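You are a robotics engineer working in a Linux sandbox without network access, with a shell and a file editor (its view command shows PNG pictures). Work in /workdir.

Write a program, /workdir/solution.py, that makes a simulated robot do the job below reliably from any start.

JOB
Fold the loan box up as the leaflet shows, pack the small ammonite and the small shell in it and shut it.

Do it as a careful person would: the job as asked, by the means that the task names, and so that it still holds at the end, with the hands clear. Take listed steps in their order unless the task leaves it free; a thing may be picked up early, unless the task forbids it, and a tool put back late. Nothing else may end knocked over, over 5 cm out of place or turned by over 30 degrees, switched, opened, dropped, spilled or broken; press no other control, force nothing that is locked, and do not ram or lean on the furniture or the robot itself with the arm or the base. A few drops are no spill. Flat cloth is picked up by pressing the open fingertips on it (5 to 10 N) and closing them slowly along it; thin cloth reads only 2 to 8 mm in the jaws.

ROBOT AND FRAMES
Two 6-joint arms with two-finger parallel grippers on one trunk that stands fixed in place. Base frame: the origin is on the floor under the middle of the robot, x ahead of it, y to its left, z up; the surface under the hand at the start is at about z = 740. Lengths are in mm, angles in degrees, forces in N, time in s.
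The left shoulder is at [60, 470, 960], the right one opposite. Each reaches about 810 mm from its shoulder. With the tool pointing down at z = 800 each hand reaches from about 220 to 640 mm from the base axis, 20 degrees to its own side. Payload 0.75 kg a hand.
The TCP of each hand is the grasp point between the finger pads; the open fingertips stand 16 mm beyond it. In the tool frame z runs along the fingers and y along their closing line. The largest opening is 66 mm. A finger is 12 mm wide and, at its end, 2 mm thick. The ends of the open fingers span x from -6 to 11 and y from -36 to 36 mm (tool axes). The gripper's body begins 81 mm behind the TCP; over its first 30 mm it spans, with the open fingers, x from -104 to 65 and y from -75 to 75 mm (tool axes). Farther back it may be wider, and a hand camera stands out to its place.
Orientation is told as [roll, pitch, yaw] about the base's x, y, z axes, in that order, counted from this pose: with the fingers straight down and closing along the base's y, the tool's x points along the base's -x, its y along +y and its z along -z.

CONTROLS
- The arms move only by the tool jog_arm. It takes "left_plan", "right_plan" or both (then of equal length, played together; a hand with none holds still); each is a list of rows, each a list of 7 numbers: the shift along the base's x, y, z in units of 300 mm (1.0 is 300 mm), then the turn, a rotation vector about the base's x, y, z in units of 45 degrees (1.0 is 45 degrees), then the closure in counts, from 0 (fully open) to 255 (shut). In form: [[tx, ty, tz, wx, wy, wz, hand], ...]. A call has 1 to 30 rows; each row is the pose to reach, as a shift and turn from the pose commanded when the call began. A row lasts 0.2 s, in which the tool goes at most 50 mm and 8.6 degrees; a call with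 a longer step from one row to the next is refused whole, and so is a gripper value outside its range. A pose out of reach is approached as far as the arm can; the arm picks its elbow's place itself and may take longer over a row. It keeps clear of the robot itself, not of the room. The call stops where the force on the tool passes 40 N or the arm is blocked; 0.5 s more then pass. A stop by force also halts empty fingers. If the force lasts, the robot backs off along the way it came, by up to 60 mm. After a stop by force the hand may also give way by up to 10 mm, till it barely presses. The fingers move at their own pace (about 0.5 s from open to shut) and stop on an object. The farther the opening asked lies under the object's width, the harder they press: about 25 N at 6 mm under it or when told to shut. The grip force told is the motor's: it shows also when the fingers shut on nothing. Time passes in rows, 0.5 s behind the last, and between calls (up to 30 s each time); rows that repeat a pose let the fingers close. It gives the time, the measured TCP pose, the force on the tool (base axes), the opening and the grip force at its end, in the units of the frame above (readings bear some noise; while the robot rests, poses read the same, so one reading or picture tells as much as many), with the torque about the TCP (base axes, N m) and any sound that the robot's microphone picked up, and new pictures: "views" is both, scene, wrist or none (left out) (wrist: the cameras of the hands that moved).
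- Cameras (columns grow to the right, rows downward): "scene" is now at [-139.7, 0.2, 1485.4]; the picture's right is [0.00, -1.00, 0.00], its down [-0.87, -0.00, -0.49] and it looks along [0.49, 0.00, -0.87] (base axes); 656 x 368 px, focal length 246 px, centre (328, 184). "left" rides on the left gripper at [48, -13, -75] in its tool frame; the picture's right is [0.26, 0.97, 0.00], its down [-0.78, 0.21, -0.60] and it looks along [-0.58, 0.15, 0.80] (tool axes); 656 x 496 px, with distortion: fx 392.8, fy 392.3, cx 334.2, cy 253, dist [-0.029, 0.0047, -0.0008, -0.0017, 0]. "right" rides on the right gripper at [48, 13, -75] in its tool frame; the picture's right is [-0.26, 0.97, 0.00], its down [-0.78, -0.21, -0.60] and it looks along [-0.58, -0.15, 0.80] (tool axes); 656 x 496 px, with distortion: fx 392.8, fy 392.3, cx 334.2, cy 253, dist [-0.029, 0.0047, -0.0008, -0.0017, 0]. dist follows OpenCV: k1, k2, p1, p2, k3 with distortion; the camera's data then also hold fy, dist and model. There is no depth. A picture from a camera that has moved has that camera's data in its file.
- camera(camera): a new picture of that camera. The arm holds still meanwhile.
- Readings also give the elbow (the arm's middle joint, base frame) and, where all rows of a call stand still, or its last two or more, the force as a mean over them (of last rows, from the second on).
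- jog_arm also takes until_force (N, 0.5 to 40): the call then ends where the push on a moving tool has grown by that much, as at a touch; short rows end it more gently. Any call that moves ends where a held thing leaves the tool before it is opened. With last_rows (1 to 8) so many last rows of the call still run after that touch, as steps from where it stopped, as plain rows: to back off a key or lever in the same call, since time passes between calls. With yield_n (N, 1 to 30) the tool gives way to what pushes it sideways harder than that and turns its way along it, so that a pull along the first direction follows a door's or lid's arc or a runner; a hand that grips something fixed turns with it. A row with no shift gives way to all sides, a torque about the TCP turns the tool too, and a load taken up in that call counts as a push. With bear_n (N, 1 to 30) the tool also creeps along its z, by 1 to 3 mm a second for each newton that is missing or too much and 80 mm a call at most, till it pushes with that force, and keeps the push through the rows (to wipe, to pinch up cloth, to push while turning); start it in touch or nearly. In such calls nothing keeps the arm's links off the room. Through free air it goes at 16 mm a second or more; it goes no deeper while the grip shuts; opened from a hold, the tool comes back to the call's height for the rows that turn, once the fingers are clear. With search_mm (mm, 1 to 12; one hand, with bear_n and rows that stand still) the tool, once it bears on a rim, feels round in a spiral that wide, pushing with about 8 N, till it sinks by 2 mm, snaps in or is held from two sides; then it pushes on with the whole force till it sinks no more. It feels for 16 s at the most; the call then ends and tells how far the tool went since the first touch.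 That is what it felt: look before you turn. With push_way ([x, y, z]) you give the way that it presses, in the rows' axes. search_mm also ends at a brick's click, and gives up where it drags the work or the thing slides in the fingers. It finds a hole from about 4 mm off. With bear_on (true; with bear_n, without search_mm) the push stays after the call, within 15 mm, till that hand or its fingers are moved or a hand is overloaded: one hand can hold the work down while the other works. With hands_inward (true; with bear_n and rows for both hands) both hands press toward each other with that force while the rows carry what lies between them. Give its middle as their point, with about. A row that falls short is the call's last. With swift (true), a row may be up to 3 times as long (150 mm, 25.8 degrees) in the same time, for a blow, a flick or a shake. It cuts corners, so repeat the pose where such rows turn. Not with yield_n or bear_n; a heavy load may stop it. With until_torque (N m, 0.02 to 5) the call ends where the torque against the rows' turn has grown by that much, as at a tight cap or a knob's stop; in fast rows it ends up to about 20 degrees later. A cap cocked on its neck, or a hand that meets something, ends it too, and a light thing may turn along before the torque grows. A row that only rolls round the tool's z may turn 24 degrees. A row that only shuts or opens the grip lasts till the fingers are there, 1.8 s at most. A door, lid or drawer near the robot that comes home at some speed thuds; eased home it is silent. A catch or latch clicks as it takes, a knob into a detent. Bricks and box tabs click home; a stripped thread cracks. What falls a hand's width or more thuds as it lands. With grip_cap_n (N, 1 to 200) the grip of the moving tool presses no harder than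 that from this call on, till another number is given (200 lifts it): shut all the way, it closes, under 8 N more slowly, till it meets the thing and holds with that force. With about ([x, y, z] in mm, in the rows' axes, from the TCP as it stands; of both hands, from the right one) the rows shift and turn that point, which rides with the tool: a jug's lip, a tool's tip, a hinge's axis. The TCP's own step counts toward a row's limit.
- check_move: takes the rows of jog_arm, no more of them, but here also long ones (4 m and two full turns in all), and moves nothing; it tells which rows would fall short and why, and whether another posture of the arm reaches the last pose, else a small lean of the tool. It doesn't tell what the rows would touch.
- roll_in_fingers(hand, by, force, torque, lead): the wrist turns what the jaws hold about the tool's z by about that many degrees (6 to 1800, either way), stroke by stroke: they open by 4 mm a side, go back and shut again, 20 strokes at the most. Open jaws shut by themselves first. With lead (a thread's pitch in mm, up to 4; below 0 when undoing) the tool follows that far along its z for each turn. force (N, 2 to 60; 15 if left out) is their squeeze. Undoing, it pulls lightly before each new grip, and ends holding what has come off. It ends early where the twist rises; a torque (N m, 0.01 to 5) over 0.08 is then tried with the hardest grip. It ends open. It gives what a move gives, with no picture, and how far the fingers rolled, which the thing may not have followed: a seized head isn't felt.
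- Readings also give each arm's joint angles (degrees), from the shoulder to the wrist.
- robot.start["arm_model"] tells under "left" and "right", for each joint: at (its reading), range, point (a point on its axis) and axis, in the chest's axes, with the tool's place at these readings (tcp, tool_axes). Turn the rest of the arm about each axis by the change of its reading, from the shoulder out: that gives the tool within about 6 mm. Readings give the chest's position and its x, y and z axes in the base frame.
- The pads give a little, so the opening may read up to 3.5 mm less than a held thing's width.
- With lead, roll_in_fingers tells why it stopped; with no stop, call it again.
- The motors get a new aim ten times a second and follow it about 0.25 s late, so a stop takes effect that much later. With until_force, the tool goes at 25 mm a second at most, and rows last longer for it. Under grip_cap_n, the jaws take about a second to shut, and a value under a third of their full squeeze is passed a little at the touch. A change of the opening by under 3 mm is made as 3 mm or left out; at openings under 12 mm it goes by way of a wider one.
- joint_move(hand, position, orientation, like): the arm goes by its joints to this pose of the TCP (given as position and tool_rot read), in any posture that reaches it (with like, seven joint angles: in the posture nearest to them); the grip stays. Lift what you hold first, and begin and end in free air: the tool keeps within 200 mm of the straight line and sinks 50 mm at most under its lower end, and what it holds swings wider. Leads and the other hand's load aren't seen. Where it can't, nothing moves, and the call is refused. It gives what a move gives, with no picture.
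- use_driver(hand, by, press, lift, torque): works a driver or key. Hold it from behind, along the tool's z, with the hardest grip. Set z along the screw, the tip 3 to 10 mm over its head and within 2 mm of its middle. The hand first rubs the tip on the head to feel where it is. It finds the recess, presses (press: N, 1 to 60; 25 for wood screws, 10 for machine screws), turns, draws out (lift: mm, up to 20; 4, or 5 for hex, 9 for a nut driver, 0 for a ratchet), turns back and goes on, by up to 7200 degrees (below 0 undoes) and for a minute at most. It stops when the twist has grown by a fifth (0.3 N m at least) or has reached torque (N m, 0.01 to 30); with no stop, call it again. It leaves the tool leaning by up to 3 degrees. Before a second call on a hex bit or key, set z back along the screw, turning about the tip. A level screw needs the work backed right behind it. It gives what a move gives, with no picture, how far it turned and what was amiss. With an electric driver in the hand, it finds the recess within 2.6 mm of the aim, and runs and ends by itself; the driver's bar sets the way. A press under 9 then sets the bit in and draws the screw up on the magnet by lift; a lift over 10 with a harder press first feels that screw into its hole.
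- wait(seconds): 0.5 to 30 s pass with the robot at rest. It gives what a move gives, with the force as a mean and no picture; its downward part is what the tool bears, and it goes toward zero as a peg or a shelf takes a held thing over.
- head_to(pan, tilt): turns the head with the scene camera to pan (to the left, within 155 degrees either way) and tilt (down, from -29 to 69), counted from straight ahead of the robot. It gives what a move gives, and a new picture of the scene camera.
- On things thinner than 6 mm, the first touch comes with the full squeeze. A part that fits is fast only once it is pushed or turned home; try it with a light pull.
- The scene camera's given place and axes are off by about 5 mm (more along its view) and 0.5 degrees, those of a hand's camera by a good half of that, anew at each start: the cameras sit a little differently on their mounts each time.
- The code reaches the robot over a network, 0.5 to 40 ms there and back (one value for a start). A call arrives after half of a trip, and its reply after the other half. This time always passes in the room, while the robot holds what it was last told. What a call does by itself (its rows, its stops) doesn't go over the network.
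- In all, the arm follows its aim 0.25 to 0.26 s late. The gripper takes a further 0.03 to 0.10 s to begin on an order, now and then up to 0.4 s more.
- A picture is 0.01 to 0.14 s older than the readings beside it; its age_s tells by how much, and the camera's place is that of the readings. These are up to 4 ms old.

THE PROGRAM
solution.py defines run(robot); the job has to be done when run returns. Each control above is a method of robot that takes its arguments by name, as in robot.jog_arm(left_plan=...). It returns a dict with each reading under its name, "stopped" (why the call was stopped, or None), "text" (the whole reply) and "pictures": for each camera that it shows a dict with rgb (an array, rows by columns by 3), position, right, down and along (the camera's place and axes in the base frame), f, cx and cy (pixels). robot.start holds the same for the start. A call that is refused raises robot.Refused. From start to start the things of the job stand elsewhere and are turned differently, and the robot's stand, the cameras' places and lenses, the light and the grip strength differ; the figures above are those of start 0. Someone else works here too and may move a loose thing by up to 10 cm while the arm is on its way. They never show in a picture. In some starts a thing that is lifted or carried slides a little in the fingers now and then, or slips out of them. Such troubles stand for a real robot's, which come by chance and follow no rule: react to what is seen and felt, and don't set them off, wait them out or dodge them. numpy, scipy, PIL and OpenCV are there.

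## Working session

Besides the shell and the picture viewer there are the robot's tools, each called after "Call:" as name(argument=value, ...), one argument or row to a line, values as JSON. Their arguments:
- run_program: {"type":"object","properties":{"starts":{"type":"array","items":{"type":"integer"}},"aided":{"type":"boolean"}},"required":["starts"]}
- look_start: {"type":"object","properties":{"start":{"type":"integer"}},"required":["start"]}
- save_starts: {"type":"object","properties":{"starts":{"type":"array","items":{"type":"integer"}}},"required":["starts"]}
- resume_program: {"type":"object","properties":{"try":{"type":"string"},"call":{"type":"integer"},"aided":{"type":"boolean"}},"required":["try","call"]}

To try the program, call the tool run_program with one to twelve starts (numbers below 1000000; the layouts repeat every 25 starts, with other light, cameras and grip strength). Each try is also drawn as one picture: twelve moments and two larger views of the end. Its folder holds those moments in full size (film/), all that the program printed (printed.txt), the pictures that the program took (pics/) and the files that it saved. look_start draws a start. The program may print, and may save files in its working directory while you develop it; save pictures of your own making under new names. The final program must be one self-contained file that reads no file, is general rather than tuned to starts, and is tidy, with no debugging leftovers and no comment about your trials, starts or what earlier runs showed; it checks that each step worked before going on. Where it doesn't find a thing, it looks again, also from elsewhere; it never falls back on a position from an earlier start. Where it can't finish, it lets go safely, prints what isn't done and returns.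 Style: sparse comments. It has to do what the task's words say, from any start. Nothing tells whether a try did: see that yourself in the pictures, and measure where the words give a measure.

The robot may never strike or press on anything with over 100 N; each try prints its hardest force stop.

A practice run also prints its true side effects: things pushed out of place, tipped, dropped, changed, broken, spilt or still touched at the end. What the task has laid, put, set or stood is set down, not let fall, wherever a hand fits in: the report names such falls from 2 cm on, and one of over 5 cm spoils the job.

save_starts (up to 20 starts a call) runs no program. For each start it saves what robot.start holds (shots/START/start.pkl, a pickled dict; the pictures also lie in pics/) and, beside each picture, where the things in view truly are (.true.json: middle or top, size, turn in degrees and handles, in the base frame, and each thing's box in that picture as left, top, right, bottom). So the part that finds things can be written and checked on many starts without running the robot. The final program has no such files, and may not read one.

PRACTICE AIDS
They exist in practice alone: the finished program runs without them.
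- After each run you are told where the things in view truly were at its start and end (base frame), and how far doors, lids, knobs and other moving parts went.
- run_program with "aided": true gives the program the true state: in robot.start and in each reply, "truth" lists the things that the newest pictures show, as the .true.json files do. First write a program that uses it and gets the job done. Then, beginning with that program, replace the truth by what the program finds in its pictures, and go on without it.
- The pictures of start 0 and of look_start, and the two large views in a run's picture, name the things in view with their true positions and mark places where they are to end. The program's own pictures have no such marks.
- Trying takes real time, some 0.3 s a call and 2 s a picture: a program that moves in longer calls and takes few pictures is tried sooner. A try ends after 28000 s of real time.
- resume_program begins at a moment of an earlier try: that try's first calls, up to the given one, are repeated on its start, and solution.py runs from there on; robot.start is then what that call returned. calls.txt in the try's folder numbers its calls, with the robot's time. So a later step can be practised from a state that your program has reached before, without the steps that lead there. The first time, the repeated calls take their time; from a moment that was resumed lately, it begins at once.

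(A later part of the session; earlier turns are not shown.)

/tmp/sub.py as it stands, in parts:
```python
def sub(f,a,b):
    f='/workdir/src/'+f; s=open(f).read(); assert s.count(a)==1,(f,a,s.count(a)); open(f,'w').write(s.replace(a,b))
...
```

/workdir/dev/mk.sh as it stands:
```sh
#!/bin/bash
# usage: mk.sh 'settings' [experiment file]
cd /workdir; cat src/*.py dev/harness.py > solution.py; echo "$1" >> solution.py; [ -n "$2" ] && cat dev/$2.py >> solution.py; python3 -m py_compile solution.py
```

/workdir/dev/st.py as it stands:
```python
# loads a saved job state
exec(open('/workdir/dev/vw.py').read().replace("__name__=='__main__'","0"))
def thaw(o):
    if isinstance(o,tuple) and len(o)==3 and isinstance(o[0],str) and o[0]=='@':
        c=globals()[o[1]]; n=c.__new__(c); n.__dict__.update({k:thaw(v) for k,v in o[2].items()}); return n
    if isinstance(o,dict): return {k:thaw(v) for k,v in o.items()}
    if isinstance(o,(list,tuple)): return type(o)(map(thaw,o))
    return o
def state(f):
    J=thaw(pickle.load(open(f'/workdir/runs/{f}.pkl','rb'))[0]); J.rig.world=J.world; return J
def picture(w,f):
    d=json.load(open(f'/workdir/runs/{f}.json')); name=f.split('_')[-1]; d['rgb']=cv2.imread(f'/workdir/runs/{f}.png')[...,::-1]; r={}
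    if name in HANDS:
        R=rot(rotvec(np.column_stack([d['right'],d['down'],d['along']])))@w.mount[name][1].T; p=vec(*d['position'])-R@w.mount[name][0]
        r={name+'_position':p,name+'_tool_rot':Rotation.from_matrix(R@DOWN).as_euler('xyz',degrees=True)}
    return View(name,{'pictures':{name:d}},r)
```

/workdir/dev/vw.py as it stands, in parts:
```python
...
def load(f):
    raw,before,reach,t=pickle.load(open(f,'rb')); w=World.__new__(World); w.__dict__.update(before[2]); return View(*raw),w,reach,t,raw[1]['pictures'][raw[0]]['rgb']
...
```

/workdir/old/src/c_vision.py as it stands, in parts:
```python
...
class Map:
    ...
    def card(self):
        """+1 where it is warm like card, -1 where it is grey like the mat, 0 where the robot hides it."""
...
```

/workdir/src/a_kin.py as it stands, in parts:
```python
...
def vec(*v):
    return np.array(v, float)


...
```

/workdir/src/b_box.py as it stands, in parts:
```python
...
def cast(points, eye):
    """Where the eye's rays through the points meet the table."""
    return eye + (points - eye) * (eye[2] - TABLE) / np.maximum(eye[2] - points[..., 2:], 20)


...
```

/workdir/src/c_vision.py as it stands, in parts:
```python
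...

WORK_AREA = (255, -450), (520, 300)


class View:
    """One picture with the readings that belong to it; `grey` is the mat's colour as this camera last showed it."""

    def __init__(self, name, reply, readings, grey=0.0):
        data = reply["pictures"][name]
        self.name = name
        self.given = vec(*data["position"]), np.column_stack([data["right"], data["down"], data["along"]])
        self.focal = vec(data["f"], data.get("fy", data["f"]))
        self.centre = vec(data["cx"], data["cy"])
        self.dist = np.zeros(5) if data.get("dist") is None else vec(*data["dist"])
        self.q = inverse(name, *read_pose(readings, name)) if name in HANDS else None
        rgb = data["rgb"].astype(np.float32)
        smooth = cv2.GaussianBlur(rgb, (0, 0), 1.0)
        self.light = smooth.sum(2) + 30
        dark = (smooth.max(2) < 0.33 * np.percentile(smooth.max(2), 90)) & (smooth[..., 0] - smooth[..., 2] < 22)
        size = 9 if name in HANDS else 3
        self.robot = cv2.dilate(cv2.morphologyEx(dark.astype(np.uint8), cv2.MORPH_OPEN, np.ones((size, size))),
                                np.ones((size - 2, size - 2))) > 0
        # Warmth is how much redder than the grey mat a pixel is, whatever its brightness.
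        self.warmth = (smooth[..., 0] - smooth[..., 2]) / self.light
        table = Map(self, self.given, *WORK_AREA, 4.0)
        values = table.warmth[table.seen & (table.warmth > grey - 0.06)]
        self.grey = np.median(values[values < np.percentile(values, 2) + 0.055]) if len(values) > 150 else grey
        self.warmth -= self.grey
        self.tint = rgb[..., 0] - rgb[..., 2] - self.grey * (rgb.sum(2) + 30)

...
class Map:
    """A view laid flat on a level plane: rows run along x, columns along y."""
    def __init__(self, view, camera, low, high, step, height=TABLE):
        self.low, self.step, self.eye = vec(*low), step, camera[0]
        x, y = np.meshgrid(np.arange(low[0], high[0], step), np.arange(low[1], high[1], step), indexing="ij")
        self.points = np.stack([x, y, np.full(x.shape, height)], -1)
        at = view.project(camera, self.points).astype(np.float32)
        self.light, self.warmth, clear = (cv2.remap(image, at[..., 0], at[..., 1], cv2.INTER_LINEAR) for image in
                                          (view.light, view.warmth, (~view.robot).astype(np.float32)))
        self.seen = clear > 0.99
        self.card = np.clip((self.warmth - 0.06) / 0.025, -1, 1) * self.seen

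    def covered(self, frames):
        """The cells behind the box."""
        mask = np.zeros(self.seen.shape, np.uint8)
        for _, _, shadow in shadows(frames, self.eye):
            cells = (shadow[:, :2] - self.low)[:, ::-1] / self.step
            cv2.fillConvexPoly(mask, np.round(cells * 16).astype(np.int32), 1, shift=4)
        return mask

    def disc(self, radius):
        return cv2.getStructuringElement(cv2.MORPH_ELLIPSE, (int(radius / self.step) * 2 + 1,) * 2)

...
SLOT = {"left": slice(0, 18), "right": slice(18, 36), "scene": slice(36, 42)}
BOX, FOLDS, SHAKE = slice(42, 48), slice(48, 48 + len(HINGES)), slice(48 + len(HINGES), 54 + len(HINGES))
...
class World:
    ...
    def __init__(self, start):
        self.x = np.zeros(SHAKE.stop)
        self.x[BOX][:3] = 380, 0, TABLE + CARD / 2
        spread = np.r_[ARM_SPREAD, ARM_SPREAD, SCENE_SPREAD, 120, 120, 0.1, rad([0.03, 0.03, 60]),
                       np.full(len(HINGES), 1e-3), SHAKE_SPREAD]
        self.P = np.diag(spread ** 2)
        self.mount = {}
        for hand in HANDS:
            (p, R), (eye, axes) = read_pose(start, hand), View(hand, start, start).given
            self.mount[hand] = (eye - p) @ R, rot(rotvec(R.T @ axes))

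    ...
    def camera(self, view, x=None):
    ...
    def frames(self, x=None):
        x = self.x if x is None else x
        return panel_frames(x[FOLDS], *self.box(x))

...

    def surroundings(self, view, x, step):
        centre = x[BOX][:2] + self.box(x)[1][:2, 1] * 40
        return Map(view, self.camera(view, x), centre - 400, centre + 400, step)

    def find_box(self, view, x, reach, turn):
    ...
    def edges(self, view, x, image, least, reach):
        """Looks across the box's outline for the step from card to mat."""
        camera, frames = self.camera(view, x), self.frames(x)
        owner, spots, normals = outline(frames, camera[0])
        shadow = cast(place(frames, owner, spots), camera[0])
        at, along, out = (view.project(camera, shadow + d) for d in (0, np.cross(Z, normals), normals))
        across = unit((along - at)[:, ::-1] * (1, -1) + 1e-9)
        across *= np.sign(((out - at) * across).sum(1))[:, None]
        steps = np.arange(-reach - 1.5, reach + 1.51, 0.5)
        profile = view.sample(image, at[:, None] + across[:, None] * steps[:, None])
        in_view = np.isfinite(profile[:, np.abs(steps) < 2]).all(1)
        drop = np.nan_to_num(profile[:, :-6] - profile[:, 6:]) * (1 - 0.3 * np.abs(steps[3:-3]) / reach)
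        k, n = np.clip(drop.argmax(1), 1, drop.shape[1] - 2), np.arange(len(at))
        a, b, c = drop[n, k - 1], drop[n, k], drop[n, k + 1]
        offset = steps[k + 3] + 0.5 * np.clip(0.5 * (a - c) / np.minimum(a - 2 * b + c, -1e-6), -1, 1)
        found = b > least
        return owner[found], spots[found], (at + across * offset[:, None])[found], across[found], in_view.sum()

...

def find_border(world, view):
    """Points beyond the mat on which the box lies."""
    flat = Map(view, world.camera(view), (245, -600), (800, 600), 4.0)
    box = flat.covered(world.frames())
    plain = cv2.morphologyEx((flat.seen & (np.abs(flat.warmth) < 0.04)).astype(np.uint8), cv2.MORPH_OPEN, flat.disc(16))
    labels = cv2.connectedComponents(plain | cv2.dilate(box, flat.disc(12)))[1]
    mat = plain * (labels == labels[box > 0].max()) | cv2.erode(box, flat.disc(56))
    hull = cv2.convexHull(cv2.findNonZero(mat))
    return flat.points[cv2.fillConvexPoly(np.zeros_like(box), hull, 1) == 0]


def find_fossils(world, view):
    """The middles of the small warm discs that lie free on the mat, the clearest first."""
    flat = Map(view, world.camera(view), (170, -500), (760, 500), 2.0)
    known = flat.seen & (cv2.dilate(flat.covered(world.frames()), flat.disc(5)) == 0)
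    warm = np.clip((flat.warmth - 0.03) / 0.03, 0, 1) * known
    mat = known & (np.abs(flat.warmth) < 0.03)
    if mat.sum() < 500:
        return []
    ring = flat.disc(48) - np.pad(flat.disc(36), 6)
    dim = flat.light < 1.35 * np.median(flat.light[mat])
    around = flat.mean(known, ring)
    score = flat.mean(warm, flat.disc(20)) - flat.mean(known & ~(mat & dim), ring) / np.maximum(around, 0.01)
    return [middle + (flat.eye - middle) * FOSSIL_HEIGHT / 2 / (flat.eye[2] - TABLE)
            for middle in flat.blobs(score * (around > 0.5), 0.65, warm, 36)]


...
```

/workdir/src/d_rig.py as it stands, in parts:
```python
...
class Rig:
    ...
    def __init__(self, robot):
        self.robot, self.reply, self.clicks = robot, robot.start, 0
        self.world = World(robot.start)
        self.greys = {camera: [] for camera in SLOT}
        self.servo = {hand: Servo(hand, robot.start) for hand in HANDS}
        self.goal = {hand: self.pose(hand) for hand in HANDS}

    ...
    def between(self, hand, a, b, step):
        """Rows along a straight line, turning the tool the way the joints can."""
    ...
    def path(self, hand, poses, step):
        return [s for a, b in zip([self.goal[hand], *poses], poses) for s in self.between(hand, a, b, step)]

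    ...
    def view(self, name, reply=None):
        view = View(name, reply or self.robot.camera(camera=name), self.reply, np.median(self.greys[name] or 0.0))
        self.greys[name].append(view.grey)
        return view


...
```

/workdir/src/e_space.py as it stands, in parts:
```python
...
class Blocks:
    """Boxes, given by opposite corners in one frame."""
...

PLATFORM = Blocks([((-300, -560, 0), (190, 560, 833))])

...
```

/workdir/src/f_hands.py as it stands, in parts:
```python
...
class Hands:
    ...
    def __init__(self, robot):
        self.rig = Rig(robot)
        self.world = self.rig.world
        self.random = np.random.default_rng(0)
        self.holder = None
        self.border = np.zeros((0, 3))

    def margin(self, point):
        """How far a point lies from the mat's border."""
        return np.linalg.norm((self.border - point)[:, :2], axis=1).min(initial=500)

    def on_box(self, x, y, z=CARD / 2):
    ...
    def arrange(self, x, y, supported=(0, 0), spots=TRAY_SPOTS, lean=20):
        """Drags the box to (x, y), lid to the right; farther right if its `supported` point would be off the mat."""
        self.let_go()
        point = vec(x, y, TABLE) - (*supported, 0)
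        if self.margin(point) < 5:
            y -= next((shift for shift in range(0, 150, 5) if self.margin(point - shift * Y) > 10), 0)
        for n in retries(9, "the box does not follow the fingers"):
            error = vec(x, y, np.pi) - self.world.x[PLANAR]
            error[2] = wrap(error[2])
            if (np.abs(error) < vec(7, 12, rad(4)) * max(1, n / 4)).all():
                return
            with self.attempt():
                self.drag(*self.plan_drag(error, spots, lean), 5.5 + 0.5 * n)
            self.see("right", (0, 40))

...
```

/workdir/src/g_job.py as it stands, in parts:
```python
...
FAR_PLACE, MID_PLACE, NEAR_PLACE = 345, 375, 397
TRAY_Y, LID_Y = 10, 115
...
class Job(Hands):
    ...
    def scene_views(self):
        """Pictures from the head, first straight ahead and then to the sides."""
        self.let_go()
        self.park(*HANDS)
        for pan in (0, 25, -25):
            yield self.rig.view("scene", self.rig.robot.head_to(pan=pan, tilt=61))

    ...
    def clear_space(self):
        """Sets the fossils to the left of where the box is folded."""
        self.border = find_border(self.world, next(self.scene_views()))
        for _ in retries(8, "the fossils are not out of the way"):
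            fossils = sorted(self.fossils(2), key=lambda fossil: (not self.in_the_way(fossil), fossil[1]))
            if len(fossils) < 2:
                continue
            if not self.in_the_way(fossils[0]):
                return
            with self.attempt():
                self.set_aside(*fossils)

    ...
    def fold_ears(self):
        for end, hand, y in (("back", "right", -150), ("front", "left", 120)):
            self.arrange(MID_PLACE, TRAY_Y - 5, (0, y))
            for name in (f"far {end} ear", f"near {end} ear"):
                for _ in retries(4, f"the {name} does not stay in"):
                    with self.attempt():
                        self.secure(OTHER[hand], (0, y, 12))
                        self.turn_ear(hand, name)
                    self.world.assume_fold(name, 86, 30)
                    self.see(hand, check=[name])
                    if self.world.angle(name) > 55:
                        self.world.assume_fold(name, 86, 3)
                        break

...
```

```bash
cd /workdir && cp -r src old/src_061 && cat > /tmp/e.py <<'E'
exec(open('/workdir/dev/sub.py').read())
sub('c_vision.py','''WORK_AREA = (255, -450), (520, 300)
''','''WORK_AREA = (255, -450), (520, 300)
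MAT_AREA = (250, -600), (800, 600)
PLATFORM_EDGE = vec(190, 0, 833)


def past_platform(points, eye):
    """Which points of the table the robot's platform neither hides nor shades."""
    return points[..., 0] > max(PLATFORM_EDGE[0], cast(PLATFORM_EDGE, eye)[0]) + 6
''')
sub('c_vision.py','(table.warmth > grey - 0.06)]','(np.abs(table.warmth - grey) < 0.065)]')
sub('c_vision.py','self.seen = clear > 0.99','self.seen = (clear > 0.99) & past_platform(self.points, self.eye)')
sub('c_vision.py','in_view = np.isfinite(profile[:, np.abs(steps) < 2]).all(1)','in_view = np.isfinite(profile[:, np.abs(steps) < 2]).all(1) & past_platform(shadow, camera[0])')
sub('c_vision.py','found = b > least','found = (b > least) & past_platform(shadow, camera[0])')
sub('c_vision.py','''        self.mount = {}
''','''        self.margins, self.mount = np.full((1, 1), 500.0), {}
''')
sub('c_vision.py','''    def surroundings(self, view, x, step):
        centre = x[BOX][:2] + self.box(x)[1][:2, 1] * 40
        return Map(view, self.camera(view, x), centre - 400, centre + 400, step)
''','''    def find_mat(self, view):
        """Maps how far each place lies from the border of the mat under the box."""
        flat = Map(view, self.camera(view), *MAT_AREA, 4.0)
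        box = flat.covered(self.frames())
        plain = (flat.seen & (np.abs(flat.warmth) < 0.04)).astype(np.uint8)
        plain = cv2.morphologyEx(plain, cv2.MORPH_OPEN, flat.disc(16))
        labels = cv2.connectedComponents(plain | cv2.dilate(box, flat.disc(12)))[1]
        mat = plain * (labels == labels[box > 0].max()) | cv2.erode(box, flat.disc(56))
        cv2.fillConvexPoly(mat, cv2.convexHull(cv2.findNonZero(mat)), 1)
        self.margins = 4.0 * cv2.distanceTransform(mat, cv2.DIST_L2, 5)

    def margin(self, points):
        cells = np.round((points[..., :2] - MAT_AREA[0]) / 4.0).astype(int)
        cells = np.clip(cells, 0, np.subtract(self.margins.shape, 1))
        return self.margins[cells[..., 0], cells[..., 1]]

    def surroundings(self, view, x, step):
        """The table round the box; beyond the mat, a warm colour does not speak for card."""
        centre = x[BOX][:2] + self.box(x)[1][:2, 1] * 40
        flat = Map(view, self.camera(view, x), centre - 400, centre + 400, step)
        flat.card = np.minimum(flat.card, self.margin(flat.points) > 8)
        return flat
''')
between('c_vision.py','def find_border','def find_fossils','')
sub('d_rig.py','self.greys = {camera: [] for camera in SLOT}','self.greys = {camera: [View(camera, robot.start, robot.start).grey] for camera in SLOT}')
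sub('d_rig.py','np.median(self.greys[name] or 0.0)','np.median(self.greys[name])')
sub('e_space.py','PLATFORM = Blocks([((-300, -560, 0), (190, 560, 833))])','PLATFORM = Blocks([((-300, -560, 0), PLATFORM_EDGE + 560 * Y)])')
sub('f_hands.py','''        self.border = np.zeros((0, 3))

    def margin(self, point):
        """How far a point lies from the mat's border."""
        return np.linalg.norm((self.border - point)[:, :2], axis=1).min(initial=500)
''','')
sub('g_job.py','self.border = find_border(self.world, next(self.scene_views()))','self.world.find_mat(next(self.scene_views()))')
E
cat dev/sub.py; python3 /tmp/e.py; sed -i 's/self\.margin/self.world.margin/g' src/f_hands.py src/g_job.py; grep -n "margin\|find_fossils\|FOSSIL_HEIGHT =" src/*.py
```

```text
def sub(f,a,b):
    f='/workdir/src/'+f; s=open(f).read(); assert s.count(a)==1,(f,a,s.count(a)); open(f,'w').write(s.replace(a,b))
def between(f,a,b,new):
    f='/workdir/src/'+f; s=open(f).read(); assert s.count(a)==1,(a,s.count(a)); i=s.index(a); j=s.index(b,i); open(f,'w').write(s[:i]+new+s[j:])
src/c_vision.py:124:        self.margins, self.mount = np.full((1, 1), 500.0), {}
src/c_vision.py:189:        self.margins = 4.0 * cv2.distanceTransform(mat, cv2.DIST_L2, 5)
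src/c_vision.py:191:    def margin(self, points):
src/c_vision.py:193:        cells = np.clip(cells, 0, np.subtract(self.margins.shape, 1))
src/c_vision.py:194:        return self.margins[cells[..., 0], cells[..., 1]]
src/c_vision.py:200:        flat.card = np.minimum(flat.card, self.margin(flat.points) > 8)
src/c_vision.py:316:FOSSIL_HEIGHT = 23.0
src/c_vision.py:319:def find_fossils(world, view):
src/f_hands.py:181:        if self.world.margin(point) < 5:
src/f_hands.py:182:            y -= next((shift for shift in range(0, 150, 5) if self.world.margin(point - shift * Y) > 10), 0)
src/f_hands.py:204:                if points[:, 0].min() <= 265 or min(map(self.world.margin, points)) < 8:
src/g_job.py:77:            found += [f for f in find_fossils(self.world, view) if all(np.linalg.norm(f - g) > 35 for g in found)]
src/g_job.py:83:        return fossil[0] < 610 and fossil[1] < SHELF[1] - (28 if self.world.margin(SHELF) > 25 else 58)
src/g_job.py:129:            seen = [f for f in find_fossils(self.world, self.rig.view(hand)) if np.linalg.norm(f - fossil) < 40]
src/g_job.py:162:            if (self.world.margin(spot) > 36 and np.linalg.norm(spot - other) > 95
```

```bash
cd /workdir && python3 - <<'E'
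exec(open('/workdir/dev/sub.py').read())
sub('f_hands.py','min(map(self.world.margin, points)) < 8','self.world.margin(points).min() < 8')
E
cat > /tmp/a.py <<'E'
exec(open('/workdir/dev/st.py').read())
ims=[]
for d in sorted(glob.glob('/workdir/runs/059_*')+glob.glob('/workdir/runs/061*')):
    fs=sorted(glob.glob(d+'/[se]*.pkl'),key=os.path.getmtime)
    J=state(fs[-1][len('/workdir/runs/'):-4]); w=state(fs[0][len('/workdir/runs/'):-4]).world
    print(d[14:],' '.join(f"{k[0]}:{np.median(v)*1000:.0f}/{picture(w,d[14:]+'/pics/000_'+k).grey*1000:.0f}" for k,v in J.rig.greys.items() if v),end=' ')
    sc=sorted(glob.glob(d+'/pics/*scene.png'))[1]
    w.find_mat(picture(w,sc[14:-4])); m=w.margins; print((m[0]>0).sum(),(m[3]>0).sum())
    ims.append(np.clip(m+40*(m>0),0,255).astype(np.uint8)[::-1,::-1])
cv2.imwrite('/workdir/m.png',np.vstack([np.hstack(ims[i:i+3]) for i in range(0,18,3)]))
for s in range(25):
    st=pickle.load(open(f'/workdir/shots/{s}/start.pkl','rb')); print(s,[round(View(c,st,st).grey*1000) for c in SLOT],end=' ')
E
python3 /tmp/a.py
```

```text
059_start20 l:24/26 r:32/41 s:8/12 228 228
059_start21 l:21/23 r:-5/-4 s:-19/-18 242 242
059_start22 l:-13/-13 r:7/10 s:-12/-11 253 253
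059_start23 l:13/13 r:11/11 s:19/19 242 242
059_start24 l:7/2 r:6/11 s:54/48 279 279
059_start3 l:-4/-3 r:-4/2 s:-4/1 147 150
059_start39 l:28/26 r:33/36 s:30/29 267 267
059_start40 l:12/11 r:-3/-1 s:-14/-14 75 254
059_start41 l:-43/-44 r:-4/-1 s:-2/-2 258 258
059_start42 l:-16/-14 r:-15/-15 s:-30/-29 255 255
059_start43 l:1/-3 r:11/10 s:8/8 242 242
059_start44 l:19/20 r:6/6 s:29/35 94 242
061_start28 l:16/18 r:0/-2 s:-6/-4 145 148
061_start3 l:-4/-3 r:-6/2 s:-4/1 147 150
061_start39 l:29/26 r:34/36 s:30/29 267 267
061_start43 l:2/-3 r:12/10 s:8/8 242 242
061_start50 l:5/5 r:-14/-14 s:3/3 254 254
061_start61 l:131/-4 r:13/15 s:-1/-2 268 268
0 [28, 0, 24] 1 [-44, -8, 13] 2 [6, 35, -10] 3 [-3, 2, 1] 4 [-20, -6, -24] 5 [-3, 10, 5] 6 [12, 24, 41] 7 [-13, -25, -28] 8 [-9, -6, 0] 9 [0, -10, -12] 10 [-33, -26, -12] 11 [48, 35, 56] 12 [5, -34, -31] 13 [11, 44, 49] 14 [11, 15, 11] 15 [20, -3, 36] 16 [-18, 9, 42] 17 [40, 20, 7] 18 [33, 18, 39] 19 [-2, 4, 12] 20 [26, 41, 12] 21 [23, -4, -18] 22 [-13, 10, -11] 23 [13, 11, 19] 24 [2, 11, 48] 
```

View /workdir/m.png

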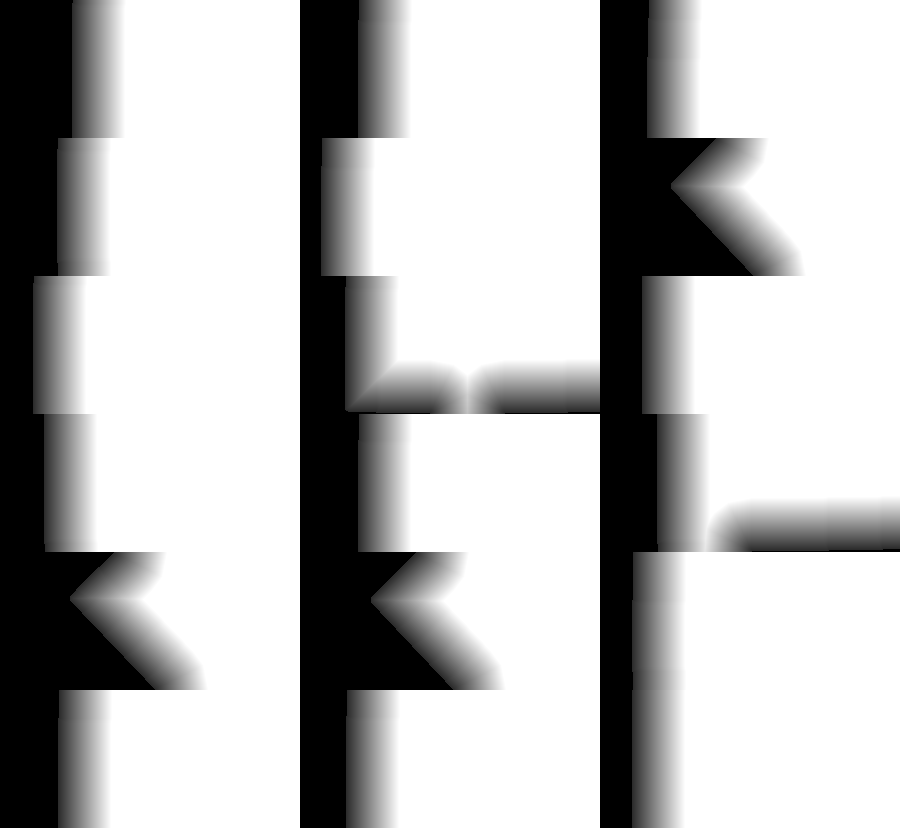

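```bash
cd /workdir && python3 - <<'E'
exec(open('/workdir/dev/sub.py').read())
sub('c_vision.py','MAT_AREA = (250, -600)','MAT_AREA = (266, -600)')
sub('g_job.py','self.arrange(MID_PLACE, TRAY_Y - 5, (0, y))','self.arrange(MID_PLACE, TRAY_Y - 5, (0, -150))')
E
python3 /tmp/a.py | head -18 | awk '{print $1,$5,$6}' | tr '\n' ';'; grep "==" runs/061_start3/log.txt; grep "box=" runs/061_start3/log.txt | tail -8 | cut -c1-100; dev/mk.sh 'TRACE={"pry","sweep","insist","pick","set_down","stow","tuck_flap","swing_lid","seat_tabs","turn_ear","bend_rim","nudge"}; KEEP=False; TAIL=1; FINE=True'; cat dev/fake.py | head -40
```

```text
059_start20 228 228;059_start21 242 242;059_start22 253 253;059_start23 242 242;059_start24 279 279;059_start3 152 155;059_start39 267 267;059_start40 255 255;059_start41 258 258;059_start42 255 255;059_start43 242 242;059_start44 242 242;061_start28 150 153;061_start3 152 155;061_start39 267 267;061_start43 242 242;061_start50 254 254;061_start61 268 268;== s1 call 35 t=82
== s2 call 49 t=105
== s3 call 98 t=234
== s4 call 148 t=346
== end call 273 t=640
  1 travel box=(355,-44,139) ammonite=(650,-152,751) shell=(574,100,751) 
  55 drag box=(360,-3,168) 
  64 drag box=(358,-3,176) 
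  111 pry FS=46 box=(356,-5,173)  l tip[ 46.8 -12.1   4.6] e[ 1.7 -0.7 -0.3] F[ 9.6 -1.8 25. ] g19.3
  125 drag box=(412,-33,176) 
  157 drag box=(395,-60,177) 
  165 drag box=(388,-64,178) 
  206 drag NS=83 box=(387,1,-179) 
# dry run of solution.py against an ideal robot with make-believe sight, to catch slips of the pen and poses out of reach
import sys,pickle,os,numpy as np,json,glob
os.makedirs('/tmp/dry',exist_ok=True); os.chdir('/tmp/dry')
from scipy.spatial.transform import Rotation
G={}; exec(compile(open('/workdir/solution.py').read(),'solution.py','exec'),G)
TRUE=np.load('/workdir/dev/truepose.npy')
class Refused(Exception): pass
class Fake:
    Refused=Refused
    def __init__(s,start): s.start=start; s.r=dict(start); s.r['stopped']=None; s.r['text']=''
    def jog_arm(s,**kw):
        s.r=dict(s.r); s.r['text']='click' if 'lock_front' in [x.name for x in G['traceback'].extract_stack()] and s.quiet else ''; s.r.pop('pictures',None)
        for h in ('left','right'):
            if h+'_plan' in kw:
                rows=np.array(kw[h+'_plan']); assert len(rows)<=30; s.r['time']+=len(rows)*.2+.5
                p,R=G['read_pose'](s.r,h); p=p+rows[-1,:3]*300; R=G['rot'](np.radians(rows[-1,3:6]*45))@R
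                s.r[h+'_position']=list(p); s.r[h+'_tool_rot']=list(Rotation.from_matrix(R@G['DOWN']).as_euler('xyz',degrees=True)); s.r[h+'_finger_gap']=max(2.2,66*(1-rows[-1,6]/255))
                if rows[-1,6]>250:
                    for i,f in enumerate(s.fossils):
                        if np.linalg.norm(f-p)<25 and h not in s.held: s.held[h]=(i,f-p)
                    if h in s.held: s.fossils[s.held[h][0]]=p+s.held[h][1]; s.r[h+'_finger_gap']=45
                else: s.held.pop(h,None)
        return s.r
    def __getattr__(s,n): return lambda **kw: {**s.r,'pictures':s.start['pictures']}
S=G['Servo']; rows0=S.rows
def commands(self,joints,poses,at):
    self.sliding=np.zeros(6); return [G['Pose'](*G['forward'](self.hand,q),p.gap) for q,p in zip(joints,poses)]
def rows(self,aims):
    self.aim=G['read_pose'](F.r,self.hand); return rows0(self,aims)
S.commands=commands; S.rows=rows; S.learn=lambda s: None
def update(w,view,reach=0):
    for n in G['HINGES']: w.assume_fold(n,90 if n in ('back','lid') and round(w.angle(n))==80 else w.angle(n),1)
    return True
G['World'].update=update; G['find_fossils']=lambda w,v: [f.copy() for f in F.fossils if min(np.abs(f-w.box()[0])[:2]<70)==0]
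G['find_packed']=lambda w,v: [f.copy() for f in F.fossils if min(np.abs(f-w.box()[0])[:2]<70)==1]
G['Job'].scene_views=lambda s: (s.let_go(),s.park(*G['HANDS']),iter([G['View']('scene',F.start,F.start)]))[-1]
G['Spy'].see=lambda s,r: None
for n in sys.argv[1:] or ['1']:
    st=pickle.load(open(f'/workdir/shots/{n}/start.pkl','rb')); F=Fake(st); F.quiet=True; F.held={}
    th={t['name']:t for f in glob.glob(f'/workdir/shots/{n}/pics/*.true.json') for t in json.load(open(f))['things']}
```

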